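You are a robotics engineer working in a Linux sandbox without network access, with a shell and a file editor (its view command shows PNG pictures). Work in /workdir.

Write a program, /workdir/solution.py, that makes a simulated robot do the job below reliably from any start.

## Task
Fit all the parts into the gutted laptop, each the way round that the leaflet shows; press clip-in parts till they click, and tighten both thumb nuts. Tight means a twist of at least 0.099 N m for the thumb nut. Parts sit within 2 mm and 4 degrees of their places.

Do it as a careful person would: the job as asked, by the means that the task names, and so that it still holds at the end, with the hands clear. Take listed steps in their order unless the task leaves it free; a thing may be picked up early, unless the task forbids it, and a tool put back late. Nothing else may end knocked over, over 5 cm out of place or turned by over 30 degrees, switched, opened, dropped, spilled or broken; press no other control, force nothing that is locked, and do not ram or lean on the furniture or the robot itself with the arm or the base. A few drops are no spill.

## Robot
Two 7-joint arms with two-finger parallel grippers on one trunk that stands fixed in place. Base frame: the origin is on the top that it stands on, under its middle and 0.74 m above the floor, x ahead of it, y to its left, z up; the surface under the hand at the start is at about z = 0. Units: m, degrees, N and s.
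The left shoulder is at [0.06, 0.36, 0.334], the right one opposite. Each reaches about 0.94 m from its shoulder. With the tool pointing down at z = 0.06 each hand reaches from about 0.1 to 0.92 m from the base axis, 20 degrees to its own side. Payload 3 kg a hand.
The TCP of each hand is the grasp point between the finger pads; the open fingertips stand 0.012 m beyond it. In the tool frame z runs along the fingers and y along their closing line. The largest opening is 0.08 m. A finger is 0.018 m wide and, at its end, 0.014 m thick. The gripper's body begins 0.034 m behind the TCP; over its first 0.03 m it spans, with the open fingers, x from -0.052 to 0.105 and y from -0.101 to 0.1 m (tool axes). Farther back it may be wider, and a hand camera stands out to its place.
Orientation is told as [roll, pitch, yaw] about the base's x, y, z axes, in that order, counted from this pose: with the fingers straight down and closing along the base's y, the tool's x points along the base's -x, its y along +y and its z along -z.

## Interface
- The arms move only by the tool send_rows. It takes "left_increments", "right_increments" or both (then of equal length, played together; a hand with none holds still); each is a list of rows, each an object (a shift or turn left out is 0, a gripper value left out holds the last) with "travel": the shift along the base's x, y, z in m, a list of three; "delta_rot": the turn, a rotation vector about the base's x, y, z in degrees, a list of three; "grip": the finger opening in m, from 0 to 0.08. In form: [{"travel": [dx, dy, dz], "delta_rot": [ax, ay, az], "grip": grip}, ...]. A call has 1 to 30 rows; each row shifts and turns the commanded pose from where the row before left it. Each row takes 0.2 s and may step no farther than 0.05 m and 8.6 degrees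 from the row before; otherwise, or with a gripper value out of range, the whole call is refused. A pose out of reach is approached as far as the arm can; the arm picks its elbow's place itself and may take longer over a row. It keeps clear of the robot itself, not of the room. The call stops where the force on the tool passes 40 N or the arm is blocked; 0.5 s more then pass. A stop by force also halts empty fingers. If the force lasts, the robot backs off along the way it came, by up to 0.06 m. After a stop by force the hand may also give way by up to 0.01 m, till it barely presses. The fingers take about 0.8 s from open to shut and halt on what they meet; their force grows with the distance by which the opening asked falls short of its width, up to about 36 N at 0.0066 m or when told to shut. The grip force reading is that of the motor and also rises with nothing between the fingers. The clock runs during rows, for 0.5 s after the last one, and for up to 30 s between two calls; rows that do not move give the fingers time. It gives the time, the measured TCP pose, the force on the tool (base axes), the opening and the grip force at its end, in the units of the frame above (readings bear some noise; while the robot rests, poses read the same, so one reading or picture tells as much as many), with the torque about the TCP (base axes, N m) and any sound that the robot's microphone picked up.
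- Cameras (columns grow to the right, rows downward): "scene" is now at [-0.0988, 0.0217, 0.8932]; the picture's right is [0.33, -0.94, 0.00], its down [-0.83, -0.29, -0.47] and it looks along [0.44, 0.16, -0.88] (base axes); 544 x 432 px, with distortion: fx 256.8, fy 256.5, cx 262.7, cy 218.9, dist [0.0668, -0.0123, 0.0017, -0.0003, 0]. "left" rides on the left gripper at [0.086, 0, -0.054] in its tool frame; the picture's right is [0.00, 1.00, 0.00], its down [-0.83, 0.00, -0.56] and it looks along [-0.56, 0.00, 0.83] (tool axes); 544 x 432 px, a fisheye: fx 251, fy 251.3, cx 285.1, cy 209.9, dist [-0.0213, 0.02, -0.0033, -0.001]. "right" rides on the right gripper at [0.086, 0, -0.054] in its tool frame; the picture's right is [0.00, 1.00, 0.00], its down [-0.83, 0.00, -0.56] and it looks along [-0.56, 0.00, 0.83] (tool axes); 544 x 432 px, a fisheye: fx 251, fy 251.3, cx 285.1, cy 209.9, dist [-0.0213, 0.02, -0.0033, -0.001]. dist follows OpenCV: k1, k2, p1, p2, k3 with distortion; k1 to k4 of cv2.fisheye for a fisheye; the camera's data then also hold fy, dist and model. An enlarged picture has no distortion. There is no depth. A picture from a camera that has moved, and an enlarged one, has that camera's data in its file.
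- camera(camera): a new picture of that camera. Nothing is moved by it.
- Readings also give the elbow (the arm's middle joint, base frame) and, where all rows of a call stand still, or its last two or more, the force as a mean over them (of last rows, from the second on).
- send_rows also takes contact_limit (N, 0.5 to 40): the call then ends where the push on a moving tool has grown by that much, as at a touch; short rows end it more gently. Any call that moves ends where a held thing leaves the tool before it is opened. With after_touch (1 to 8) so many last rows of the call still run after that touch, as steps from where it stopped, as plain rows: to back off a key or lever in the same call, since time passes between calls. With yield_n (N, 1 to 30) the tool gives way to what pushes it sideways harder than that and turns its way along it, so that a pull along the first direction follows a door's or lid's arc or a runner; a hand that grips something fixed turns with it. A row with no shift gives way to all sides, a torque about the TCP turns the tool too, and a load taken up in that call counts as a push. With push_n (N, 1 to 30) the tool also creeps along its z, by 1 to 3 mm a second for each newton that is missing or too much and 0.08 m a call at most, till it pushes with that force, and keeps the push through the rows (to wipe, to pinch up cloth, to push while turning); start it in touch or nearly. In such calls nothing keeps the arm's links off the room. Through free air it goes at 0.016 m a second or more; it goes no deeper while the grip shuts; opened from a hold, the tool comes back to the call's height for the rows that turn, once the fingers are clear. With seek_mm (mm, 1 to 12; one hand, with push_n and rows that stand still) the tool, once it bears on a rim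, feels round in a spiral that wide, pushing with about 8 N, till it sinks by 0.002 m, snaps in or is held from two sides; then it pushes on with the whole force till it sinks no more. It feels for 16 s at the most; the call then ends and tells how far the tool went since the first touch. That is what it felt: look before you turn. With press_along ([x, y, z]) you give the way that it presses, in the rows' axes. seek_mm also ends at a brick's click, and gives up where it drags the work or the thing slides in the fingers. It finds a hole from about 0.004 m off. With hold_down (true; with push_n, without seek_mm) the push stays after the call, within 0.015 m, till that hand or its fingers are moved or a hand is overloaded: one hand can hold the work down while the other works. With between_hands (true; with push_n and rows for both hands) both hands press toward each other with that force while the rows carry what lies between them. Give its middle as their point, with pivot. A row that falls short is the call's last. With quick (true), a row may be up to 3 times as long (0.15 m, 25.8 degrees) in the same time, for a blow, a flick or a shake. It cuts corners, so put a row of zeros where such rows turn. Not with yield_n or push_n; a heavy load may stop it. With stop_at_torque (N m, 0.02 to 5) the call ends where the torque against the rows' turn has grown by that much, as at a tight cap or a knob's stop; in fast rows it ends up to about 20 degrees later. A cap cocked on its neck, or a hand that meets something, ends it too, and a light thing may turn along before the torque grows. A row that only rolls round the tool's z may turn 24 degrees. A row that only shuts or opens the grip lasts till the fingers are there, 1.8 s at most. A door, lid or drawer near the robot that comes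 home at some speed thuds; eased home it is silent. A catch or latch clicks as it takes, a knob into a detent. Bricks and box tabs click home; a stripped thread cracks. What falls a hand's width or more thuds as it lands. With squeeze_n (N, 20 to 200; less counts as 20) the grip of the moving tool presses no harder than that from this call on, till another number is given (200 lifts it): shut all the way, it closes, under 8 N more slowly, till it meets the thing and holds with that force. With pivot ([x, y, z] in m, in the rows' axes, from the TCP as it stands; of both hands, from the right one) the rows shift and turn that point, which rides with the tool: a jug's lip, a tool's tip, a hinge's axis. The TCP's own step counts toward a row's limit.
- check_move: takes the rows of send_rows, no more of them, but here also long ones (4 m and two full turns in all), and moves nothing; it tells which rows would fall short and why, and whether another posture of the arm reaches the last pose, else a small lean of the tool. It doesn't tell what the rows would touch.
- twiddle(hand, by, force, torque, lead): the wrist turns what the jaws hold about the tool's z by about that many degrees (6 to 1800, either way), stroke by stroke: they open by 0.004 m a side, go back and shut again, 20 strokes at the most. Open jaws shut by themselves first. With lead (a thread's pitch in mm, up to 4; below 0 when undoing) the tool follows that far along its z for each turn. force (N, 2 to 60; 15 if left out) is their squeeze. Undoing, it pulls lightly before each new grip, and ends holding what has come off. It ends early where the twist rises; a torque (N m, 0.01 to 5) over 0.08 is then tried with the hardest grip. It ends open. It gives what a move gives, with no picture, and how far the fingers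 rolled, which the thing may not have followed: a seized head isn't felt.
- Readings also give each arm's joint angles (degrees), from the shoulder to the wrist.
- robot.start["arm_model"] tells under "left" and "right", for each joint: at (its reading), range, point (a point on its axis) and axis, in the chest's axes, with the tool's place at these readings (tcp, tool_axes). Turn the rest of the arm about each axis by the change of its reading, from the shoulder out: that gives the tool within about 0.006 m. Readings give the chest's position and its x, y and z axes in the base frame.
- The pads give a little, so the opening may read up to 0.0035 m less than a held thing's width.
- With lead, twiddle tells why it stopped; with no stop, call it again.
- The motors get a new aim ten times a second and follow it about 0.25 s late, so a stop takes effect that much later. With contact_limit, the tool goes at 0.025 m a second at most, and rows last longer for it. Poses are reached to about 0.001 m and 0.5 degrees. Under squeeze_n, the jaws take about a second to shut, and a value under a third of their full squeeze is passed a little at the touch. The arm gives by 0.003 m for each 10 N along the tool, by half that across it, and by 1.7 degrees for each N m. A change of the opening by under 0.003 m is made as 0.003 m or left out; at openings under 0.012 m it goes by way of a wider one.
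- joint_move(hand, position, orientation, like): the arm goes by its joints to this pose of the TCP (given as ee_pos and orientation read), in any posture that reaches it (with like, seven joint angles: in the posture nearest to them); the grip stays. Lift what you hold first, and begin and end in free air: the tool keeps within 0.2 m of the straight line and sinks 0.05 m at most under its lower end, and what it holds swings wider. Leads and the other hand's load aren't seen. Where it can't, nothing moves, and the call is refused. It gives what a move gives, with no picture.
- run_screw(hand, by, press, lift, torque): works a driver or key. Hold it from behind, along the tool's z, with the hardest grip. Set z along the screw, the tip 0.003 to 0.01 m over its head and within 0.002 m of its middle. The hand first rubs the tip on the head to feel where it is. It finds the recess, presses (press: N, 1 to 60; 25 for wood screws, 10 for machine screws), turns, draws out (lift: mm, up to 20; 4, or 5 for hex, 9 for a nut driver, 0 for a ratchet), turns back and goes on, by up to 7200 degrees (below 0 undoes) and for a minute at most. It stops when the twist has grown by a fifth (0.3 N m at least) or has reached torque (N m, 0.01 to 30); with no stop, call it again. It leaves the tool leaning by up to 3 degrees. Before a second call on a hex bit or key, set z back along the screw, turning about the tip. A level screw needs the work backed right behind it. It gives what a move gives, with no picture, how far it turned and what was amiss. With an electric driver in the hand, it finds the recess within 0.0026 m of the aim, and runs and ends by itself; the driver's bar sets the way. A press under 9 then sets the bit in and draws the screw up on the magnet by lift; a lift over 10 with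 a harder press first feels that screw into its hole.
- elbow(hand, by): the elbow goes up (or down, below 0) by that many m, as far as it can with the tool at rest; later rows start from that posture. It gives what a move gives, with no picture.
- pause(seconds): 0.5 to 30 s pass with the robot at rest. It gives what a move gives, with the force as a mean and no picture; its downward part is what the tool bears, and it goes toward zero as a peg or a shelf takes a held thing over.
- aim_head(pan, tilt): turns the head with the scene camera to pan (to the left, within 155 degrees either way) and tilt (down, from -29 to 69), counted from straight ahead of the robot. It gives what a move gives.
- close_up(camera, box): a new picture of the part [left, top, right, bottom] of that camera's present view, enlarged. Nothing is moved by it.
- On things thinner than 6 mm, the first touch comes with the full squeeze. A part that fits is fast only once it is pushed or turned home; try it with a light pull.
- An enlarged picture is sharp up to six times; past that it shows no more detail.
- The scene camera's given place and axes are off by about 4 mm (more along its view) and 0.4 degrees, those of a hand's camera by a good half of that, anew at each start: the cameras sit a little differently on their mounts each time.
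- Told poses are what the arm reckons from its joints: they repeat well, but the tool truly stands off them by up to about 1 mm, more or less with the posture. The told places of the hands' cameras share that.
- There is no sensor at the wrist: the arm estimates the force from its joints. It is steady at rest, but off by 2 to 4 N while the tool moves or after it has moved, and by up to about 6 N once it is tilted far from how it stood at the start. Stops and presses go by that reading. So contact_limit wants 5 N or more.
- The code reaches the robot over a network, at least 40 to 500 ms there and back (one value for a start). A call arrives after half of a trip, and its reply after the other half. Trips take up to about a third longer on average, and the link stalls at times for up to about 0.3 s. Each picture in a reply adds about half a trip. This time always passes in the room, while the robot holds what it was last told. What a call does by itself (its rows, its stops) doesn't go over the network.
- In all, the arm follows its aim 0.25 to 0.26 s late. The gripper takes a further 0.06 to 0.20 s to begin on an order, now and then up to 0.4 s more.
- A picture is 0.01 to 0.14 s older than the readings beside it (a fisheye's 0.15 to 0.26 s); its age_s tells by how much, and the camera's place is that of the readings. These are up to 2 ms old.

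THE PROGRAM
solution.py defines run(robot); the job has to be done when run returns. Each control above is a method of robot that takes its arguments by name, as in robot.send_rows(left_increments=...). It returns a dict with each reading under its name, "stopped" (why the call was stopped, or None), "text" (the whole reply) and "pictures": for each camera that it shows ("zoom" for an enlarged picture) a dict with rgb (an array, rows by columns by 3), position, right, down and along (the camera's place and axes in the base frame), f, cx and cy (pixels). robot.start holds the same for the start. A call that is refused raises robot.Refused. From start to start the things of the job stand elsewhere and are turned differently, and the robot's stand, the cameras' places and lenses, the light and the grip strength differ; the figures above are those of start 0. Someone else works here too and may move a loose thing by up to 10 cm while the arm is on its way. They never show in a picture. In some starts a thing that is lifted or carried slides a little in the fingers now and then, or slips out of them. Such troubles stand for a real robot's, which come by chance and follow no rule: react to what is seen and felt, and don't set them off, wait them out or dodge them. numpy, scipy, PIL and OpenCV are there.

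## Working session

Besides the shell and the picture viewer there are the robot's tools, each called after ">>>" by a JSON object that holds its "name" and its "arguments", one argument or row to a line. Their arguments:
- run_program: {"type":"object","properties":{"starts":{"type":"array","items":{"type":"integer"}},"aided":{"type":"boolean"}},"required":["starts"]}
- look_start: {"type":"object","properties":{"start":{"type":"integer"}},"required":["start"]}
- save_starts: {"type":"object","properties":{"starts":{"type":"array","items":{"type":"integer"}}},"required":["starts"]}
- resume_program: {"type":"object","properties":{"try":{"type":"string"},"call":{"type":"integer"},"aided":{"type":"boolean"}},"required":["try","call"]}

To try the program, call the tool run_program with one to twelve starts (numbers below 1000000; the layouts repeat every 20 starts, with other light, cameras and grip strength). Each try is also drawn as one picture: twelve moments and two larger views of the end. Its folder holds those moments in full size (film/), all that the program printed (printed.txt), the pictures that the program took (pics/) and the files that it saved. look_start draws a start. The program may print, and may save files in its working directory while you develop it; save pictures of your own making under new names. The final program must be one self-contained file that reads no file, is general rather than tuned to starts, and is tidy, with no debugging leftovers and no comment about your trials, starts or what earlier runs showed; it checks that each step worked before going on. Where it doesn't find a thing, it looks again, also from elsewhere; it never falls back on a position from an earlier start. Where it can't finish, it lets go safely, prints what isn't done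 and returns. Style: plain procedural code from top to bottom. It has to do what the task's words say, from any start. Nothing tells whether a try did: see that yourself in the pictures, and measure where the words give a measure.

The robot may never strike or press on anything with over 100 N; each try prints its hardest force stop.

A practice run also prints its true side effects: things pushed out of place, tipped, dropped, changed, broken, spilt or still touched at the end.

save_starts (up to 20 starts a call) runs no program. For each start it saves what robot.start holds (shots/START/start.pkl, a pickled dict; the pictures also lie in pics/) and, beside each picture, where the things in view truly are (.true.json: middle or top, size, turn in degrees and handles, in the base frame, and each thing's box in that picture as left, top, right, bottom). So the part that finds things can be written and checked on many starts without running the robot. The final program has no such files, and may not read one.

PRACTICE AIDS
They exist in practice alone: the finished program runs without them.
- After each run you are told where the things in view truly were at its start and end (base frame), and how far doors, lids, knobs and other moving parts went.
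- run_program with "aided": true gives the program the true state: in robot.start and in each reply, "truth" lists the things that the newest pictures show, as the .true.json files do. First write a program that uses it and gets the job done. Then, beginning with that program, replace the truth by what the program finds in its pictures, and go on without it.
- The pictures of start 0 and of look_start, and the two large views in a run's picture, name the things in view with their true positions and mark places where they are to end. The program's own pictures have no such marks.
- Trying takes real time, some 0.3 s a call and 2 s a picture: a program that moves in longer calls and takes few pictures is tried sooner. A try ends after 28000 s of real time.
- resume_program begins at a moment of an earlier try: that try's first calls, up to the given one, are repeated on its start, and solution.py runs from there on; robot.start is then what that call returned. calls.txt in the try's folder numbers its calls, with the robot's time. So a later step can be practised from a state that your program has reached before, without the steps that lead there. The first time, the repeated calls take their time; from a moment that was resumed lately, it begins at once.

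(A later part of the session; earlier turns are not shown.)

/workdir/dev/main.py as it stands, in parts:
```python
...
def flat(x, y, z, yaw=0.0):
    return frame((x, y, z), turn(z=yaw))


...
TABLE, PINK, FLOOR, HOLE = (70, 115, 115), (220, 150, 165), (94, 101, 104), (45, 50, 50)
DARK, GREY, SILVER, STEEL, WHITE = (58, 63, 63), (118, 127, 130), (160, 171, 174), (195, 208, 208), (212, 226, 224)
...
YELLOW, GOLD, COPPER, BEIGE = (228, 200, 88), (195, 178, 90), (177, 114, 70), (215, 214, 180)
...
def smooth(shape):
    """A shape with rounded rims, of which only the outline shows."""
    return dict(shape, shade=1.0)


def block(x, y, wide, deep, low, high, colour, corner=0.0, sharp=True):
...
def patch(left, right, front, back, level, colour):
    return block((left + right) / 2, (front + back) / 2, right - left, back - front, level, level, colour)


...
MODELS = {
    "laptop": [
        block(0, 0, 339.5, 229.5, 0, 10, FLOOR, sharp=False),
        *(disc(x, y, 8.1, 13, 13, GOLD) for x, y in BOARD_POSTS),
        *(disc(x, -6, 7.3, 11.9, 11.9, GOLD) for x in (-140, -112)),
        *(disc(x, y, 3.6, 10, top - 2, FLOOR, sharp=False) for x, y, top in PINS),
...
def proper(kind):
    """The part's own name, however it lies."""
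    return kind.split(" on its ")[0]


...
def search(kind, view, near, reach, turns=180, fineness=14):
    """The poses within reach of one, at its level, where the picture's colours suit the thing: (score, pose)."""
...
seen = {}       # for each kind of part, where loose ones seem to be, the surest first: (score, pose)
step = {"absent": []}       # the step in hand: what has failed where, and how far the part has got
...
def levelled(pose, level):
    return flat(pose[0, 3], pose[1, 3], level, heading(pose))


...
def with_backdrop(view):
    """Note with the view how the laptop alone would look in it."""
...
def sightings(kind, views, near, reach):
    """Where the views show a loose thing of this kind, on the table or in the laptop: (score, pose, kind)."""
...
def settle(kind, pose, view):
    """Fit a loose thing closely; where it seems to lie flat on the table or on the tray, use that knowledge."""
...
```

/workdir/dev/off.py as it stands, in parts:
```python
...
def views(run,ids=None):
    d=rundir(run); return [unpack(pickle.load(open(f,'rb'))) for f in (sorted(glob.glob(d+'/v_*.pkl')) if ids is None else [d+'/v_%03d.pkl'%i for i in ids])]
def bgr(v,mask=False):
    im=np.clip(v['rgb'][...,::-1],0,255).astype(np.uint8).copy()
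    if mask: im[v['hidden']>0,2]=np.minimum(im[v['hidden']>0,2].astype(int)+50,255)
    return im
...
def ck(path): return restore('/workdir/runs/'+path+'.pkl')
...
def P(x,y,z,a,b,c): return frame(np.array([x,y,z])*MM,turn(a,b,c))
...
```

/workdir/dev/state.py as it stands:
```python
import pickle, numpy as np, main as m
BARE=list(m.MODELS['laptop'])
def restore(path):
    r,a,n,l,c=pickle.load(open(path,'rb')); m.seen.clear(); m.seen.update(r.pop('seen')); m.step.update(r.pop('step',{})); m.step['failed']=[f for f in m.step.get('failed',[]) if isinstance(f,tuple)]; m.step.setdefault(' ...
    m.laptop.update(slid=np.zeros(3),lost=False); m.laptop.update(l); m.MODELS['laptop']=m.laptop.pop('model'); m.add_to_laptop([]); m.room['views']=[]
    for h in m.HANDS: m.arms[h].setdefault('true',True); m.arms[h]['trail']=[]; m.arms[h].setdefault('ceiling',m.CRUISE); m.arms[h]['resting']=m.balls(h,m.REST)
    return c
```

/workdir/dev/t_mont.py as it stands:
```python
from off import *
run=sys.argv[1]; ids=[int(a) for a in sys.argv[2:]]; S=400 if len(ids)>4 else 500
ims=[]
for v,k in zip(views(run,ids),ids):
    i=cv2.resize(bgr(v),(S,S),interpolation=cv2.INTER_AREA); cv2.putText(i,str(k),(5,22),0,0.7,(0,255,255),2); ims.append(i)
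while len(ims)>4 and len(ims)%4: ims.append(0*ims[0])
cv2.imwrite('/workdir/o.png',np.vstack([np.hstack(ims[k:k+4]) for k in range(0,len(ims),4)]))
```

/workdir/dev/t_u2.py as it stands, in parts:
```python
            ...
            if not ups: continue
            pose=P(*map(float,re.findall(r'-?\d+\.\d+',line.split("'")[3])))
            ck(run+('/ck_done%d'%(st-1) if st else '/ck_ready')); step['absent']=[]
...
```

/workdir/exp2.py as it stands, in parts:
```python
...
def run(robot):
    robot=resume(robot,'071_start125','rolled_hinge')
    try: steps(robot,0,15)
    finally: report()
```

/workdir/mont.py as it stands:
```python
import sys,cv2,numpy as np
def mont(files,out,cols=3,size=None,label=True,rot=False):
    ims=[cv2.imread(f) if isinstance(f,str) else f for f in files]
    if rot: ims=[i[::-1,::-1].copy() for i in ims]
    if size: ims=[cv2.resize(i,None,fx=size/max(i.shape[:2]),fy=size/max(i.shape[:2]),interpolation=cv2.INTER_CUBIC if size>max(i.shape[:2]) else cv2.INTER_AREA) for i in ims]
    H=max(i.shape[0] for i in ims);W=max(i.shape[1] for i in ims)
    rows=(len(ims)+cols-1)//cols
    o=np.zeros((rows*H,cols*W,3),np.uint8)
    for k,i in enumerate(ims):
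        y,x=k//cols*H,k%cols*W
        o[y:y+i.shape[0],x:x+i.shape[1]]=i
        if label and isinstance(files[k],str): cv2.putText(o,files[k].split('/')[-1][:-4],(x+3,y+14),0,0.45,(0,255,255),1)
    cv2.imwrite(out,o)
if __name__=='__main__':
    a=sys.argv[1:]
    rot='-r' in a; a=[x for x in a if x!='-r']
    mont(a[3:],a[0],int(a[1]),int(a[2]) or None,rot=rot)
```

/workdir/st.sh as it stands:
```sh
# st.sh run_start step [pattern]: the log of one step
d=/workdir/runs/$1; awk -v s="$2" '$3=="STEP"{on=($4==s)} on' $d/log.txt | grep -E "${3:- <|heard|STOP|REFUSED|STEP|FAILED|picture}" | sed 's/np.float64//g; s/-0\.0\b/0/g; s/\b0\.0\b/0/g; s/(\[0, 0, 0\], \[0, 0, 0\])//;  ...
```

```bash
cd /workdir && W=130 sh st.sh 072_start125 6 'picture' | tr '\n' ';' | sed 's/\[[^]]*\]//g'; echo; for s in 12 13; do W=150 sh st.sh 072_start125 $s ' <(locate|roll_over|set_in|press|screw|clear_place|inspect)|heard|STOP|STEP|SAY|FORCED|picture.* 0.03' | head -32; done; W=150 sh st.sh 072_start125 14 ' <(locate|roll_over|set_in|press|screw|clear_place|inspect)|heard|STOP|STEP|SAY|FORCED|picture.* 0.02'
```

```text
1007 picture 88 right  0.16;1009 picture 89 right  0.3;1016 picture 90 right  0.023557500000000002;1021 picture 91 right  0.023557500000000002;1052 picture 92 right  0.16;1055 picture 93 right  0.023557500000000002;1059 picture 94 right  0.023557500000000002;1071 picture 95 right  0.023557500000000002;1073 picture 96 right  0.023557500000000002;1075 picture 97 right  0.023557500000000002;1076 picture 98 right  0.12;1082 picture 99 right  0.023557500000000002;1083 picture 100 right  0.12;1088 picture 101 right  0.023557500000000002;1089 picture 102 right  0.12;1102 picture 103 right  0.12;1103 picture 104 right  0.023557500000000002;
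1842 STEP 12 hinge cover
1846 <locate ('hinge cover on its side', '(389.41 -151.40 -1.95 | -3.42 2.95 179.73)')
1855 picture 215 left [ 0.389 -0.152 0.006] 0.03771118141976366
1859 picture 216 left [ 0.388 -0.154 0.008] 0.03771118141976366
1885 <roll_over hinge cover on its side
1889 <locate ('hinge cover', '(388.10 -1.72 -0.81 | 0.03 -0.01 179.93)')
1892 picture 218 left [ 0.388 -0.002 0.004] 0.038542867825258925
1896 picture 219 left [ 0.389 -0.001 0.004] 0.038542867825258925
1909 picture 220 left [ 0.389 -0.001 0.058] 0.038542867825258925
1911 picture 221 left [0.477 0.372 0.058] 0.038542867825258925
1917 picture 223 left [0.477 0.371 0.036] 0.038542867825258925
1919 picture 224 left [0.477 0.371 0.049] 0.038542867825258925
1927 picture 226 left [0.477 0.372 0.026] 0.038542867825258925
1935 <set_in 5.1
1942 picture 229 left [0.478 0.372 0.017] 0.038542867825258925
1942 <inspect (0.42 0.35 1.30 | -0.82 -0.15 -0.00)
1957 send l ([-0.3, 0, -1.6]) (478.7 371.8 32.5) [0.2, 0, -29.2] F [-5.2, 0.3, 19.4] gap 0 gf 23.1 heard: snap / 
1959 <press True
1959 STEP 13 hinge cover
1960 FORCED hinge cover
1967 <locate ('hinge cover', '(86.86 134.12 -0.08 | -0.01 -0.01 -47.79)')
1974 picture 232 right [0.087 0.134 0.005] 0.038542867825258925
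1978 picture 233 right [0.088 0.134 0.005] 0.038542867825258925
2004 <roll_over hinge cover
2010 <locate ('hinge cover on its side', '(384.54 55.10 -0.14 | -0.00 0.00 -134.24)')
2017 picture 236 left [0.385 0.055 0.008] 0.03771118141976366
2021 picture 237 left [0.385 0.054 0.008] 0.03771118141976366
2045 <roll_over hinge cover on its side
2047 <locate ('hinge cover', '(443.32 52.86 -0.71 | 0.05 0.00 -135.48)')
2050 picture 239 left [0.443 0.053 0.004] 0.038542867825258925
2056 picture 240 left [0.443 0.053 0.005] 0.038542867825258925
2070 picture 241 left [0.443 0.054 0.057] 0.038542867825258925
2072 picture 242 left [0.479 0.258 0.057] 0.038542867825258925
2077 picture 244 left [0.479 0.258 0.037] 0.038542867825258925
2083 picture 246 left [0.48 0.258 0.026] 0.038542867825258925
2091 picture 248 left [0.48 0.258 0.027] 0.038542867825258925
2093 picture 249 left [0.48 0.258 0.039] 0.038542867825258925
2110 picture 251 left [0.48 0.258 0.027] 0.038542867825258925
2112 picture 252 left [0.48 0.258 0.039] 0.038542867825258925
2129 picture 254 left [0.48 0.258 0.027] 0.038542867825258925
2131 picture 255 left [0.48 0.258 0.04 ] 0.038542867825258925
2148 picture 257 left [0.479 0.258 0.027] 0.038542867825258925
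2157 picture 259 left [0.479 0.259 0.027] 0.038542867825258925
2166 picture 261 left [0.48 0.258 0.027] 0.038542867825258925
2168 picture 262 left [0.48 0.258 0.04 ] 0.038542867825258925
2184 <set_in TROUBLE the hinge cover does not go into its place
2184 SAY Trouble: the hinge cover does not go into its place.
2204 <locate ('hinge cover', '(442.65 53.77 -0.72 | 0.05 0.00 -135.38)')
2207 picture 267 left [0.443 0.054 0.004] 0.038542867825258925
2211 picture 268 left [0.443 0.054 0.005] 0.038542867825258925
3274 STEP 14 charging jack
3280 <locate ('charging jack', '(388.85 -241.28 -0.10 | 0.00 -0.00 -2.03)')
3283 picture 476 right [ 0.388 -0.241 0.007] 0.024528261927914352
3288 picture 477 right [ 0.386 -0.242 0.007] 0.024528261927914352
3299 picture 478 right [ 0.385 -0.242 0.059] 0.024528261927914352
3301 picture 479 right [0.449 0.158 0.059] 0.024528261927914352
3303 picture 480 right [0.449 0.158 0.072] 0.024528261927914352
3308 picture 482 right [0.449 0.159 0.039] 0.024528261927914352
3313 picture 484 right [0.449 0.159 0.028] 0.024528261927914352
3323 picture 486 right [0.449 0.159 0.028] 0.024528261927914352
3333 picture 488 right [0.449 0.159 0.028] 0.024528261927914352
3343 picture 490 right [0.45 0.159 0.028] 0.024528261927914352
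3354 picture 492 right [0.449 0.16 0.028] 0.024528261927914352
3364 <set_in 2.3
3371 picture 495 right [0.45 0.159 0.018] 0.024528261927914352
3371 <inspect (-0.09 1.14 1.78 | -0.08 1.28 -1.17)
3395 <press False
3395 SAY Trouble: the charging jack does not go home.
3400 picture 497 right [0.45 0.159 0.018] 0.024528261927914352
3400 <inspect (0.63 -0.07 2.40 | 0.12 -0.27 0.41)
3424 send r ([0, 0, 12.7]) (449.8 156.8 36.7) [0, -0.3, 31.7] F [1.3, -2.0, 0.3] gap 0.0002 gf 0 STOP stopped in row 3 (right hand): the force on the 
3425 <press False
3425 SAY Trouble: the charging jack does not go home.
3430 picture 499 right [0.45 0.16 0.018] 0.024528261927914352
3430 <inspect (0.07 -0.43 2.07 | -0.56 -0.33 -0.95)
3456 <press False
3456 SAY Trouble: the charging jack does not go home.
3461 picture 501 right [0.451 0.16 0.018] 0.024528261927914352
3461 <inspect (0.38 -0.67 2.30 | -0.18 0.07 -1.02)
3461 SAY Trouble: the charging jack does not lie right in its place.
3468 <locate ('charging jack on its side', '(450.58 156.40 10.62 | -2.47 2.40 88.66)')
3475 picture 504 left [0.45 0.157 0.018] 0.023382810370661027
3479 picture 505 left [0.449 0.157 0.016] 0.023382810370661027
3507 <roll_over charging jack on its side
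3511 <locate ('charging jack', '(388.82 2.53 -0.70 | -0.03 -0.01 -0.13)')
3514 picture 507 left [0.388 0.003 0.006] 0.024528261927914352
3519 picture 508 left [0.388 0.003 0.006] 0.024528261927914352
3531 picture 509 left [0.388 0.002 0.06 ] 0.024528261927914352
3533 picture 510 left [0.45 0.16 0.06] 0.024528261927914352
3538 picture 512 left [0.45 0.159 0.038] 0.024528261927914352
3543 picture 514 left [0.451 0.158 0.027] 0.024528261927914352
3553 <set_in 1.5
3560 picture 517 left [0.451 0.158 0.017] 0.024528261927914352
3560 <inspect (0.11 0.32 2.30 | 0.06 -0.24 -0.03)
3574 send l ([-0.2, 0.2, -1.6]) (451.7 156.9 33.2) [-0.6, 0.1, -149.2] F [-5.0, 1.7, 18.2] gap 0 gf 20.2 heard: snap / 
3576 <press True
```

```bash
cd /workdir && python dev/t_mont.py 072_start125 91 94 219 240 232 239 477 508
```

```text
(no output)
```

View /workdir/o.png

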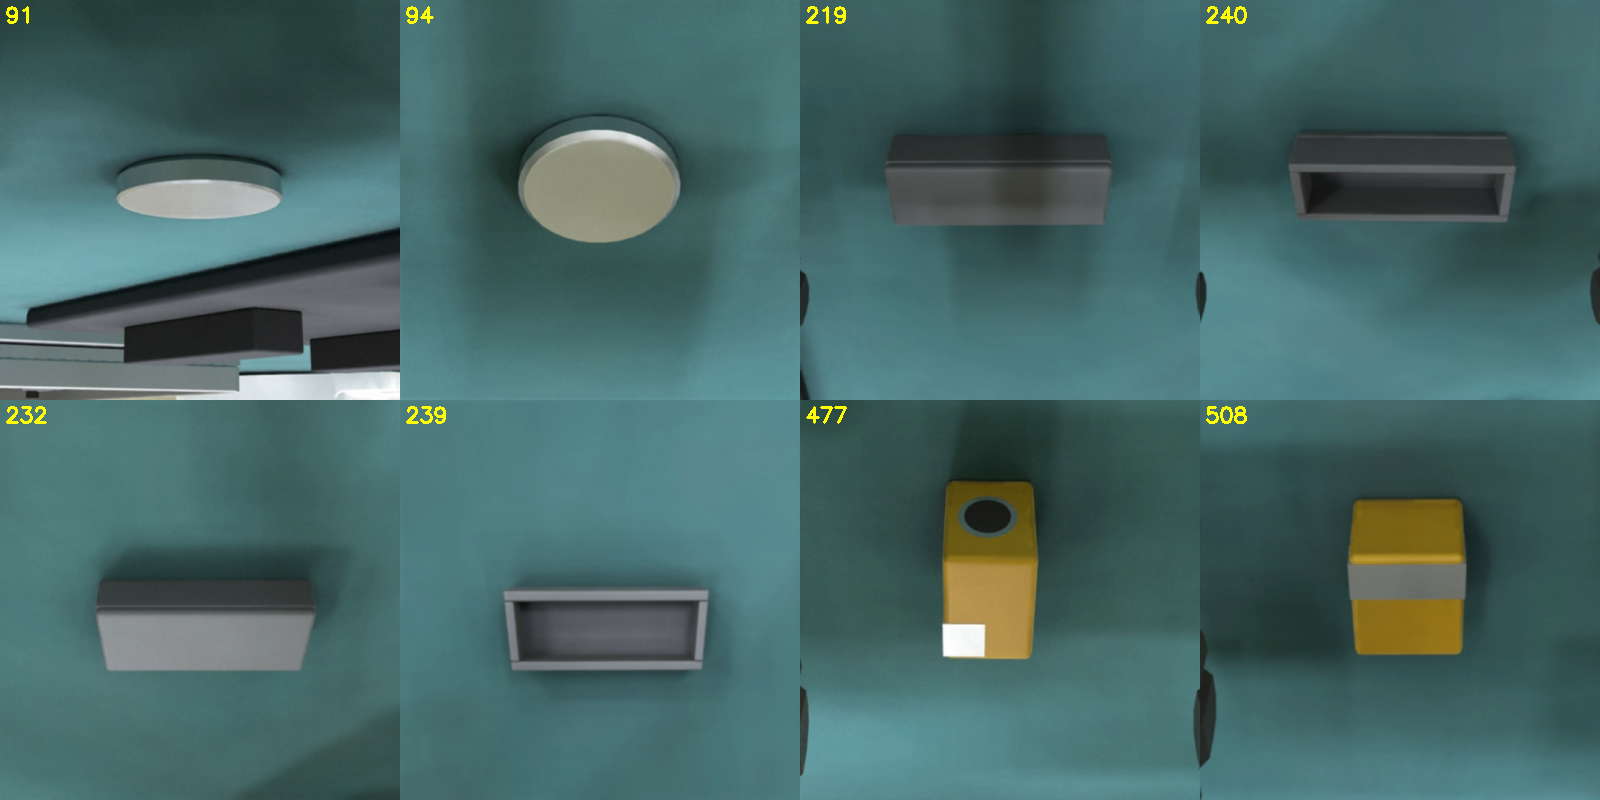

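```bash
cd /workdir && grep -h "SAY" runs/06[1-9]_*/log.txt runs/070_*/log.txt | sed 's/.*SAY //' | sort | uniq -c | sort -rn | head -40 | cut -c1-130; python dev/t_mont.py 072_start125 238 266 475 503
```

```text
    120 Part of the table is not seen: the right arm was stopped: stopped (right hand): the force on the tool passed its limit at 
    100 Part of the table is not seen: the left arm was stopped: stopped (left hand): the force on the tool passed its limit at 40
     68 Trouble: the laptop is not to be found.
     63 Part of the table is not seen: the left hand has no clear way to its aim
     31 Looking all over the table for the wifi card.
     26 Trouble: the left arm was stopped: stopped (left hand): the held thing left the tool; the commanded pose is now the measur
     24 Looking all over the table for the battery.
     22 Looking all over the table for the speaker.
     21 Trouble: the right hand has no clear way to its aim.
     20 Trouble: the hinge cover has slid too far in the fingers.
     20 Looking all over the table for the port board.
     20 Looking all over the table for the cooling fan.
     15 Trouble: the wifi card is nowhere to be seen.
     15 Trouble: the thumb nut is not where it was.
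     13 Trouble: the right arm was stopped: stopped (right hand): the held thing left the tool; the commanded pose is now the meas
     11 Trouble: the thumb nut does not go home.
     11 Trouble: the coin cell is not where it was.
     10 Trouble: the speaker is nowhere to be seen.
     10 Trouble: the port board is nowhere to be seen.
     10 Trouble: the cooling fan is nowhere to be seen.
     10 Trouble: the battery is nowhere to be seen.
     10 Trouble: no hand reaches the place of the hard disk.
      9 Trouble: the left hand has no clear way to its aim.
      8 Trouble: the hinge cover is not where it was.
      8 Trouble: the coin cell has slid too far in the fingers.
      8 Part of the table is not seen: the right arm was stopped: stopped (right hand): the force on the tool passed its limit at 
      8 Looking all over the table for the thumb nut.
      6 Trouble: the speaker is not where it was.
      6 Part of the table is not seen: the right arm was stopped: stopped (right hand): the force on the tool passed its limit at 
      5 Trouble: the heat sink is not where it was.
      4 Trouble: the port board is not where it was.
      4 Trouble: the left hand was stopped: stopped in row 5 (left hand): the held thing left the tool; the commanded pose is now 
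      4 Trouble: the left hand was stopped: stopped in row 4 (left hand): the held thing left the tool; the commanded pose is now 
      4 Trouble: the hard disk is not where it was.
      4 Trouble: the fingers met something on their way to the hard disk.
      4 Trouble: the cooling fan is not where it was.
      4 Part of the table is not seen: the right arm was stopped: stopped (right hand): the force on the tool passed its limit at 
      4 Part of the table is not seen: the right arm was stopped: stopped (right hand): the force on the tool passed its limit at 
      4 Part of the table is not seen: the right arm was stopped: stopped (right hand): the force on the tool passed its limit at 
      4 Part of the table is not seen: the right arm was stopped: stopped (right hand): the force on the tool passed its limit at 
```

View /workdir/o.png

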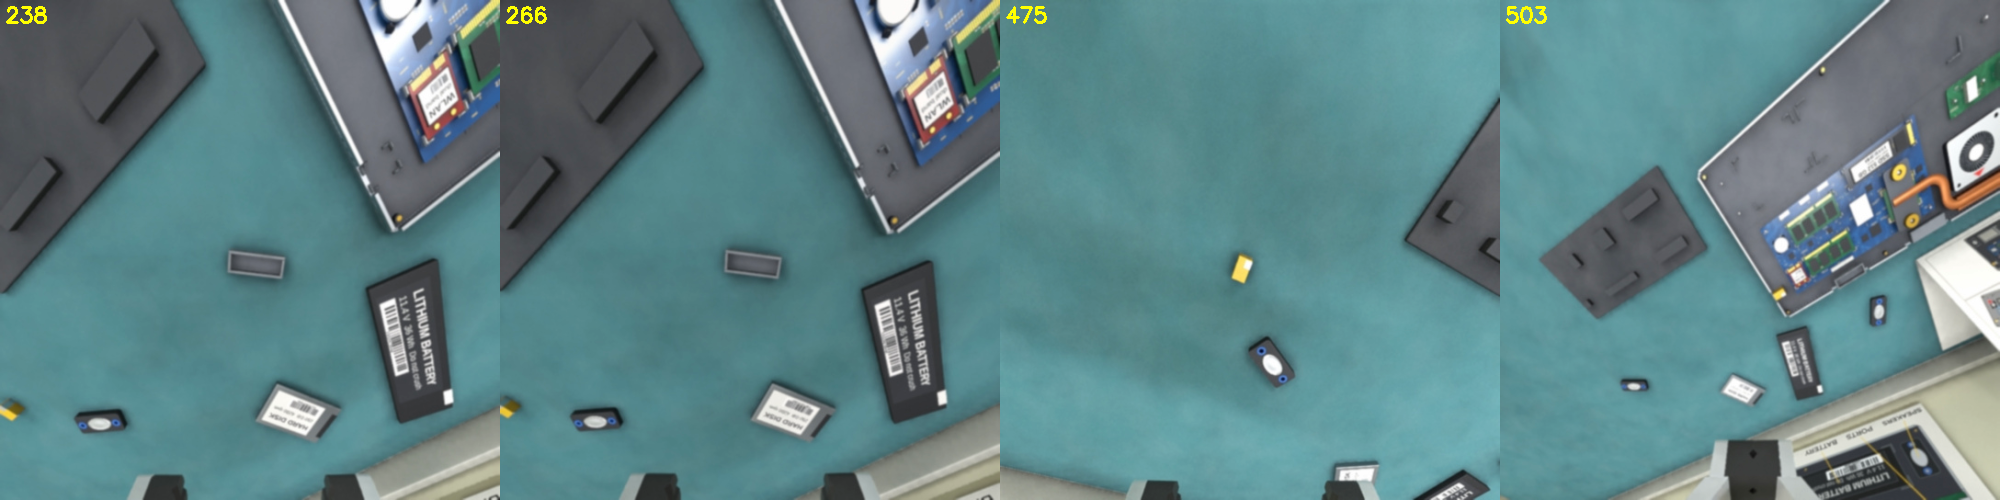

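```bash
cd /workdir && cat > dev/t_u3.py <<'EOF'
from off import *
import re,os
J=smooth(block(0, 0, 17.9, 10, 0, 14, YELLOW, 1))
NEW={'charging jack on its A':[J,patch(-8.06,-1.94,-0.6,5.5,14.3,STEEL)],'charging jack on its B':[J,patch(-8.06,-1.94,-5.5,0.6,14.3,STEEL)],
 'hinge cover on its back':[smooth(block(0, 0, 43.8, 15.65, 0, 10.2, GREY, 0.6)),block(0,0,39.6,11.8,10.21,10.21,FLOOR)],
 'hinge cover on its back2':[smooth(block(0, 0, 43.8, 15.65, 0, 10.2, GREY, 0.6)),block(0,0,39.6,11.8,10.21,10.21,DARK)]}
MODELS.update(NEW)
def show(run,c,n,kind,pose=None):
    ck(run+'/ck_'+c); step['absent']=[]
    for k in seen: seen[k]=[]
    v=views(run,[n])[0]; v['maps']={}; with_backdrop(v); near=flat(*v['point']) if pose is None else levelled(pose,0)
    out=[]
    for name in [kind]+[u for u in MODELS if proper(u)==kind and u!=kind]:
        m.UPSET=dict()
        f=sightings(name,[v],near,0.02); out.append('%s %.2f'%(name.split()[-1],f[0][0] if f else 0))
    print(run,n,' '.join(out),flush=True)
show('071_start125','rolled_hinge',35,'charging jack'); show('072_start125','done13',475,'charging jack'); show('072_start125','done13',506,'charging jack')
for n in (214,235,238,266,217,231): show('072_start125','done11',n,'hinge cover')
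for d in sorted(glob.glob('/workdir/runs/070_*')):
    run=os.path.basename(d)
    for line in open(d+'/log.txt'):
        w=line.split()
        if len(w)<4: continue
        if w[2]=='STEP': st=int(w[3])
        if w[2]=='picture': last=int(w[3])
        if w[2]=='<locate' and 'TROUBLE' not in line and st in (12,14):
            show(run,'done%d'%(st-1),last,line.split("'")[1],P(*map(float,re.findall(r'-?\d+\.\d+',line.split("'")[3]))))
EOF
cd dev && python t_u3.py
```

```text
071_start125 35 jack 0.38 back 0.59 side 0.74 end 0.48 A 0.61 B 0.15
072_start125 475 jack 0.34 back 0.56 side 0.38 end 0.41 A 0.51 B 0.33
072_start125 506 jack 0.62 back 0.47 side 0.58 end 0.59 A 0.37 B 0.40
072_start125 214 cover 0.00 side 0.00 back 0.00 back2 0.00
072_start125 235 cover 0.00 side 0.00 back 0.00 back2 0.00
072_start125 238 cover 0.78 side 0.74 back 0.65 back2 0.57
072_start125 266 cover 0.78 side 0.72 back 0.65 back2 0.58
072_start125 217 cover 0.83 side 0.78 back 0.54 back2 0.22
072_start125 231 cover 0.00 side 0.00 back 0.00 back2 0.00
070_start120 173 cover 0.88 side 0.77 back 0.57 back2 0.26
070_start120 182 cover 0.86 side 0.71 back 0.57 back2 0.24
070_start120 216 jack 0.62 back 0.42 side 0.56 end 0.57 A 0.38 B 0.43
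070_start121 201 cover 0.87 side 0.77 back 0.56 back2 0.25
070_start121 241 jack 0.56 back 0.33 side 0.46 end 0.40 A 0.56 B 0.43
070_start121 245 jack 0.52 back 0.33 side 0.50 end 0.42 A 0.41 B 0.40
070_start122 183 cover 0.83 side 0.72 back 0.58 back2 0.31
070_start122 207 jack 0.54 back 0.43 side 0.57 end 0.45 A 0.38 B 0.34
070_start124 176 cover 0.88 side 0.71 back 0.59 back2 0.32
070_start124 200 jack 0.44 back 0.42 side 0.33 end 0.43 A 0.34 B 0.26
070_start124 204 jack 0.65 back 0.51 side 0.55 end 0.46 A 0.27 B 0.32
070_start125 177 cover 0.88 side 0.67 back 0.62 back2 0.31
070_start125 201 jack 0.59 back 0.37 side 0.57 end 0.49 A 0.20 B 0.40
070_start126 194 cover 0.68 side 0.73 back 0.57 back2 0.23
070_start126 198 cover 0.78 side 0.77 back 0.61 back2 0.34
070_start126 235 jack 0.43 back 0.33 side 0.27 end 0.34 A 0.22 B 0.34
070_start126 239 jack 0.57 back 0.53 side 0.54 end 0.59 A 0.44 B 0.31
070_start128 211 cover 0.81 side 0.62 back 0.53 back2 0.24
070_start128 235 jack 0.70 back 0.40 side 0.55 end 0.48 A 0.32 B 0.45
070_start130 182 cover 0.82 side 0.60 back 0.48 back2 0.22
070_start130 186 cover 0.87 side 0.76 back 0.55 back2 0.24
070_start130 225 jack 0.67 back 0.47 side 0.57 end 0.47 A 0.38 B 0.48
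070_start132 174 cover 0.65 side 0.49 back 0.40 back2 0.00
070_start132 198 jack 0.61 back 0.45 side 0.40 end 0.35 A 0.43 B 0.52
070_start132 202 jack 0.61 back 0.41 side 0.55 end 0.50 A 0.37 B 0.30
070_start132 205 jack 0.58 back 0.35 side 0.50 end 0.44 A 0.46 B 0.49
070_start133 177 cover 0.85 side 0.73 back 0.53 back2 0.24
070_start133 205 jack 0.60 back 0.51 side 0.50 end 0.61 A 0.19 B 0.19
070_start133 209 jack 0.61 back 0.35 side 0.58 end 0.58 A 0.31 B 0.29
070_start134 189 cover 0.66 side 0.75 back 0.45 back2 0.00
070_start134 194 cover 0.73 side 0.77 back 0.49 back2 0.00
070_start134 199 cover 0.74 side 0.77 back 0.50 back2 0.00
070_start134 204 cover 0.69 side 0.80 back 0.55 back2 0.21
070_start134 208 cover 0.87 side 0.79 back 0.60 back2 0.31
070_start134 232 jack 0.46 back 0.34 side 0.41 end 0.42 A 0.40 B 0.38
070_start134 236 jack 0.64 back 0.45 side 0.56 end 0.62 A 0.60 B 0.48
070_start135 424 cover 0.87 side 0.77 back 0.58 back2 0.27
070_start135 429 cover 0.85 side 0.73 back 0.59 back2 0.23
070_start135 453 jack 0.62 back 0.36 side 0.30 end 0.34 A 0.42 B 0.45
070_start135 457 jack 0.65 back 0.41 side 0.56 end 0.49 A 0.31 B 0.52
```

```bash
cd /workdir && cat > dev/t_u4.py <<'EOF'
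from off import *
import re,os
NEW={'hinge cover on its back':[smooth(block(0, 0, 43.8, 15.65, 0, 10.2, GREY, 0.6)),block(0,0,39.6,11.8,10.21,10.21,DARK)]}
MODELS.update(NEW)
def show(run,c,n,kind,tag=''):
    ck(run+'/ck_'+c); step['absent']=[]
    v=views(run,[n])[0]; v['maps']={}; v['rgb']=cv2.GaussianBlur(v['rgb'],(0,0),1.2); v.pop('backdrop',None); v.pop('expected',None); with_backdrop(v); near=flat(*v['point'][:2],0)
    out=[]
    for name in [kind]+[u for u in MODELS if proper(u)==kind and u!=kind]:
        f=search(name,v,near,0.008)[:1]
        if f:
            p,_,sh=settle(name,f[0][1],v); out.append('%s %.2f*%.2f z%.0f'%(name.split()[-1],f[0][0],sh,p[2,3]*1e3))
    print(tag,run[4:],n,' | '.join(out),flush=True)
show('072_start125','done13',476,'charging jack','SIDE');show('071_start125','rolled_hinge',35,'charging jack','SIDE')
for n,t in ((215,'SIDE'),(236,'SIDE'),(239,'BACK'),(267,'BACK'),(218,'UP')): show('072_start125','done11',n,'hinge cover',t)
show('071_start125','rolled_hinge',30,'thumb nut','SIDE')
for d in sorted(glob.glob('/workdir/runs/070_*'))[::2]:
    run=os.path.basename(d); want=None
    for line in open(d+'/log.txt'):
        w=line.split()
        if len(w)<4: continue
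        if w[2]=='STEP': st=int(w[3])
        if w[2]=='<locate' and 'TROUBLE' not in line and st in (10,12,14): want=line.split("'")[1]
        if w[2]=='picture' and want and float(w[-1])<0.05: show(run,'done%d'%(st-1),int(w[3]),want); want=None
EOF
cd dev && python t_u4.py
```

```text
SIDE start125 476 jack 0.55*0.45 z-0 | back 0.74*0.34 z-0 | side 0.72*0.61 z9 | end 0.71*0.51 z-0
SIDE start125 35 jack 0.69*0.40 z0 | back 0.85*0.48 z-0 | side 0.82*0.63 z-0 | end 0.78*0.44 z-0
SIDE start125 215 cover 0.69*0.67 z5 | side 0.71*0.73 z-0 | back 0.67*0.18 z-1
SIDE start125 236 cover 0.75*0.43 z-1 | side 0.77*0.83 z-0 | back 0.69*0.05 z-1
BACK start125 239 cover 0.86*0.76 z-0 | side 0.80*0.18 z-1 | back 0.77*0.83 z2
BACK start125 267 cover 0.84*0.90 z0 | side 0.76*0.66 z-0 | back 0.80*0.60 z-0
UP start125 218 cover 0.98*0.60 z-1 | side 0.91*0.46 z-1 | back 0.59*0.30 z-1
SIDE start125 30 nut 0.84*0.22 z-0 | side 0.90*0.65 z-0
 start120 150 nut 0.88*0.85 z-0 | side 0.71*0.29 z-0
 start120 174 cover 0.96*0.80 z-0 | side 0.90*0.11 z-0 | back 0.57*0.40 z-0
 start120 183 cover 0.88*0.64 z-0 | side 0.81*0.44 z-0 | back 0.70*0.31 z-0
 start120 217 jack 0.82*0.98 z-0 | back 0.84*0.85 z-0 | side 0.81*0.75 z-9 | end 0.84*0.49 z-0
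 start122 151 speaker 0.74*0.70 z0 | back 0.74*0.43 z-0
 start122 155 nut 0.71*0.80 z0 | side 0.62*0.26 z0
 start122 158 nut 0.94*0.97 z-1 | side 0.71*0.30 z-1
 start122 184 cover 0.97*0.90 z-0 | side 0.91*0.79 z11 | back 0.59*0.35 z-0
 start122 208 jack 0.94*0.99 z-0 | back 0.85*0.79 z-0 | side 0.81*0.42 z-0 | end 0.85*0.49 z-0
 start125 151 nut 0.71*0.67 z-0 | side 0.60*0.30 z-0
 start125 154 nut 0.97*0.96 z-1 | side 0.72*0.31 z-1
 start125 178 cover 0.97*0.64 z-1 | side 0.90*0.80 z9 | back 0.65*0.31 z-1
 start125 202 jack 0.91*0.99 z-0 | back 0.82*0.82 z-0 | side 0.80*0.42 z-1 | end 0.83*0.49 z-1
 start128 185 nut 0.82*0.98 z-0 | side 0.70*0.16 z-0
 start128 188 nut 0.90*0.81 z8 | side 0.70*0.18 z-0
 start128 212 cover 0.83*0.85 z-0 | side 0.76*0.43 z-1 | back 0.68*0.33 z-0
 start128 236 jack 0.92*0.98 z-0 | back 0.84*0.78 z-0 | side 0.82*0.42 z-1 | end 0.85*0.50 z-0
 start132 151 nut 0.85*0.70 z-0 | side 0.70*0.33 z-1
 start132 175 cover 0.70*0.75 z0 | side 0.64*0.39 z-0 | back 0.67*0.36 z0
 start132 200 jack 0.80*0.97 z-0 | back 0.76*0.88 z-0 | side 0.74*0.52 z-0 | end 0.74*0.76 z-0
 start132 203 jack 0.94*0.99 z-0 | back 0.86*0.79 z-0 | side 0.81*0.43 z-0 | end 0.85*0.50 z-0
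 start132 206 jack 0.95*0.99 z-0 | back 0.86*0.80 z-0 | side 0.82*0.43 z-0 | end 0.85*0.50 z-0
 start134 162 nut 0.95*0.72 z-1 | side 0.72*0.22 z-1
 start134 190 cover 0.90*0.85 z-1 | side 0.80*0.44 z-1 | back 0.68*0.42 z-1
 start134 195 cover 0.94*0.84 z-0 | side 0.83*0.31 z-0 | back 0.65*0.41 z-0
 start134 200 cover 0.93*0.85 z-1 | side 0.83*0.48 z-6 | back 0.66*0.42 z-1
 start134 206 cover 0.91*0.84 z-0 | side 0.80*0.31 z-0 | back 0.64*0.42 z-0
 start134 209 cover 0.98*0.93 z-0 | side 0.93*0.12 z-1 | back 0.61*0.46 z-0
 start134 234 jack 0.54*0.94 z-0 | back 0.66*0.42 z-0 | side 0.65*0.34 z-0 | end 0.63*0.24 z-1
 start134 237 jack 0.90*0.99 z-0 | back 0.85*0.80 z-0 | side 0.82*0.42 z-0 | end 0.86*0.50 z-0
```

```bash
cd /workdir && awk '$1>=523 && $1<=532' runs/072_start125/log.txt | grep -v picture | cut -c1-210 | sed 's/np.float64//g'; awk '$1>=1527 && $1<=1535' runs/072_start125/log.txt | cut -c1-210; awk '$1>=552 && $1<=560' runs/072_start125/log.txt | cut -c1-210
```

```text
 523   192 send l  ([-19.8, 0.2, -30.3], [0.2, 0.0, 0.1]) t 826.9 (463.0 -24.4 39.8) [-0.3, -32.9, 179.4] F [-0.9, 1.2, -0.8] gap 0.0701 gf 0.1  stops so far: 2, the hardest at 40 N
 524   193 send l  ([-5.3, 0.3, -9.9], [0.0, 0.0, 0.0]) t 830.1 (457.7 -24.7 30.1) [-0.3, -32.9, 179.4] F [-1.9, -0.1, 0.0] gap 0.0701 gf 0.0  stops so far: 2, the hardest at 40 N
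 525   193    fit pick v 15 (443.56 -24.41 -0.45 | -0.01 0.05 89.35) d (-0.46 -0.01 0.05 | -0.04 0.04 0.02) ±(0.05 0.22 0.05 | 0.08 0.12 0.16) share 0.79
 526   194 send l  ([0.0, 0.0, 0.0], [0, 0, 0]) t 831.6 (457.8 -24.7 30.2) [-0.3, -32.9, 179.4] F [-2.0, -0.1, -0.1] gap 0.0502 gf 0.0  stops so far: 2, the hardest at 40 N
 527   194 send l  ([-9.5, 0.2, -3.5], [0.0, 0.0, 0.0]) t 834.6 (448.1 -24.1 27.3) [-0.3, -32.9, 179.4] F [-0.9, -0.7, 0.1] gap 0.0502 gf 0.0  stops so far: 2, the hardest at 40 N
 528   195 send l  ([-1.7, -0.3, -3.5], [0.0, 0.0, 0.0]) t 836.3 (446.0 -24.7 23.0) [-0.3, -32.9, 179.4] F [0.1, 1.1, 0.3] gap 0.0502 gf 0.1  stops so far: 2, the hardest at 40 N
 529   195 send l  ([0.0, 0.2, -3.5], [0.0, 0.0, 0.0]) t 837.9 (446.5 -24.6 20.0) [-0.3, -32.9, 179.4] F [0.5, 1.0, 0.4] gap 0.0502 gf 0.1  stops so far: 2, the hardest at 40 N
 530   195 send l  ([-0.5, 0.1, -3.5], [0.0, 0.0, 0.0]) t 839.5 (446.8 -24.7 17.2) [-0.2, -32.3, 179.4] F [-0.8, -0.5, 2.6] gap 0.0502 gf 0.0  stops so far: 2, the hardest at 40 N
 531   196 send l  ([-0.7, 0.2, -3.3], [0.0, 0.6, 0.0]) t 841.2 (446.9 -24.9 16.2) [-0.2, -31.7, 179.5] F [-1.9, -0.5, 7.0] gap 0.0502 gf 0.1  stops so far: 2, the hardest at 40 N
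 532   196 send l  ([0.0, 0.0, 2.8], [0, 0, 0]) t 842.2 (446.8 -24.6 17.7) [-0.1, -32.5, 179.3] F [-0.1, -1.0, 1.6] gap 0.0502 gf 0.0  stops so far: 2, the hardest at 40 N
 532   196 <pick TROUBLE the fingers met something on their way to the processor on its back
 532   196 <roll_over TROUBLE the fingers met something on their way to the processor on its back
 532   196 <fit_part TROUBLE the fingers met something on their way to the processor on its back
 532   196 SAY Trouble: the fingers met something on their way to the processor on its back.
1527   806 send r  ([0.0, 17.0, -27.3], [-0.0, 0.1, -0.1]) t 2372.6 (389.7 -61.0 43.0) [-0.1, -33.0, 90.7] F [1.6, -2.2, 3.3] gap 0.0471 gf 0.1  stops so far: 4, the hardest at 40 N
1528   807 send r  ([0.0, 5.4, -10.0], [0.0, 0.0, -0.0]) t 2375.9 (389.9 -55.8 33.4) [-0.1, -33.0, 90.7] F [1.8, -1.4, 1.9] gap 0.0471 gf 0.0  stops so far: 4, the hardest at 40 N
1529   807 send r  ([-0.2, 1.2, -0.6], [0.0, 0.0, -0.0]) t 2377.1 (389.9 -54.8 32.3) [-0.1, -33.0, 90.7] F [0.1, -1.5, 1.3] gap 0.0471 gf 0.0  stops so far: 4, the hardest at 40 N
1530   808 picture 171 right [ 0.39  -0.042  0.008] 0.022058392018608142
1530   808    fit pick v 171 (389.68 -41.36 -0.49 | -0.01 -0.00 -179.39) d (-0.11 -0.14 -0.21 | -0.01 -0.00 0.08) ±(0.05 0.33 0.08 | 0.16 0.16 0.62) share 0.42
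1531   808 send r  ([0.0, 0.0, 0.0], [0, 0, 0]) t 2378.6 (389.9 -54.8 32.3) [-0.1, -33.0, 90.7] F [0.1, -1.6, 1.3] gap 0.0272 gf 0.1  stops so far: 4, the hardest at 40 N
1532   808 send r  ([-0.2, 8.9, -3.5], [0.0, 0.0, -0.0]) t 2381.4 (389.7 -45.6 29.9) [-0.1, -33.0, 90.7] F [1.3, -2.3, 2.9] gap 0.0272 gf 0.0  stops so far: 4, the hardest at 40 N
1533   809 send r  ([0.0, 1.5, -3.5], [0.0, 0.0, -0.0]) t 2383.1 (389.7 -44.4 26.3) [-0.1, -32.7, 90.7] F [0.9, -2.4, 3.4] gap 0.0272 gf 0.1  stops so far: 4, the hardest at 40 N
1534   809 send r  ([0.0, 0.5, -3.5], [0.0, 0.0, 0.0]) t 2384.7 (389.7 -44.6 24.4) [-0.1, -31.9, 90.7] F [0.1, -0.5, 9.2] gap 0.0272 gf 0.2  stops so far: 4, the hardest at 40 N
1535   809 send r  ([0.0, 0.0, 2.1], [0, 0, 0]) t 2385.7 (390.0 -44.2 25.4) [-0.1, -32.2, 90.6] F [0.4, -3.0, 6.2] gap 0.0272 gf 0.1  stops so far: 4, the hardest at 40 N
1535   809 <pick TROUBLE the fingers met something on their way to the thumb nut on its side
1535   809 <roll_over TROUBLE the fingers met something on their way to the thumb nut on its side
1535   809 <fit_part TROUBLE the fingers met something on their way to the thumb nut on its side
1535   809 SAY Trouble: the fingers met something on their way to the thumb nut on its side.
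 552   209 send l  ([4.3, 0.1, -9.9], [-0.0, -0.0, -0.2]) t 877.2 (436.5 -23.9 29.5) [0.1, -23.7, -0.4] F [-0.5, -2.6, 0.1] gap 0.0701 gf 0.1  stops so far: 2, the hardest at 40 N
 553   209 picture 19 left [ 0.444 -0.024  0.001] 0.042656614498342765
 553   209    fit pick v 19 (444.34 -24.02 -0.24 | 0.00 -0.03 89.38) d (-0.10 -0.05 0.29 | 0.01 -0.02 -0.00) ±(0.04 0.18 0.07 | 0.09 0.12 0.13) share 0.79
 554   209 send l  ([0.0, 0.0, 0.0], [0, 0, 0]) t 878.7 (436.4 -24.0 29.5) [0.1, -23.7, -0.4] F [-0.5, -2.5, 0.1] gap 0.0502 gf 0.0  stops so far: 2, the hardest at 40 N
 555   210 send l  ([6.4, 0.0, -3.5], [-0.0, -0.0, -0.2]) t 881.2 (442.8 -23.9 26.0) [0.1, -23.7, -0.9] F [-0.7, -1.1, -0.5] gap 0.0502 gf 0.1  stops so far: 2, the hardest at 40 N
 556   210 send l  ([1.3, 0.0, -3.5], [0.0, 0.0, 0.0]) t 882.8 (444.0 -24.0 22.2) [0.1, -23.7, -0.8] F [0.2, -2.0, 0.5] gap 0.0502 gf 0.1  stops so far: 2, the hardest at 40 N
 557   210 send l  ([0.3, 0.0, -3.5], [0.0, -0.0, 0.0]) t 884.4 (444.9 -24.2 19.3) [0.1, -23.7, -0.9] F [0.9, -1.6, 0.3] gap 0.0502 gf 0.0  stops so far: 2, the hardest at 40 N
 558   211 send l  ([-0.4, 0.1, -3.5], [0.0, 0.0, 0.0]) t 886.1 (444.7 -24.1 15.7) [0.1, -23.7, -0.9] F [0.4, 0.9, -0.4] gap 0.0502 gf 0.2  stops so far: 2, the hardest at 40 N
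 559   211 send l  ([-0.2, 0.0, -1.9], [0.0, 0.0, 0.0]) t 887.3 (443.6 -24.4 14.7) [0.0, -23.7, -0.8] F [0.6, 0.1, 2.0] gap 0.05 gf 0.1  stops so far: 2, the hardest at 40 N
 560   211 send l  ([0.6, 0.3, -0.9], [-0.0, -0.0, -0.0]) t 888.5 (443.7 -24.2 14.6) [0.0, -23.6, -0.9] F [-1.2, -1.2, 4.0] gap 0.05 gf 0.0  stops so far: 2, the hardest at 40 N
```

```bash
cd /workdir && W=130 sh st.sh 070_start125 6 'picture' | tr '\n' ';' | sed 's/\[[^]]*\]//g; s/0.0235575000*2/c/g'; cat > dev/t_tmp.py <<'EOF'
from off import *
A=[('071_start125',n) for n in (12,13)]+[('072_start125',n) for n in (90,91,93,94)]+[('070_start125',int(a)) for a in sys.argv[1:]]
ims=[]
for r,n in A:
    i=cv2.resize(bgr(views(r,[n])[0])[60:-60,60:-60],(400,400),interpolation=cv2.INTER_CUBIC); cv2.putText(i,r[:3]+' %d'%n,(5,22),0,0.7,(0,255,255),2); ims.append(i)
cv2.imwrite('/workdir/o.png',np.vstack([np.hstack(ims[k:k+4]) for k in range(0,len(ims),4)]))
EOF
a=$(W=130 sh st.sh 070_start125 6 'picture.*0.0235' | head -2 | awk '{print $3}'); cd dev; python t_tmp.py $a
```

```text
564 picture 101 right  0.16;567 picture 102 right  c;573 picture 103 right  c;585 picture 104 right  c;587 picture 105 right  c;588 picture 106 right  0.12;593 picture 107 right  c;594 picture 108 right  0.12;598 picture 109 right  c;599 picture 110 right  0.12;614 picture 111 right  0.12;615 picture 112 right  c;
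```

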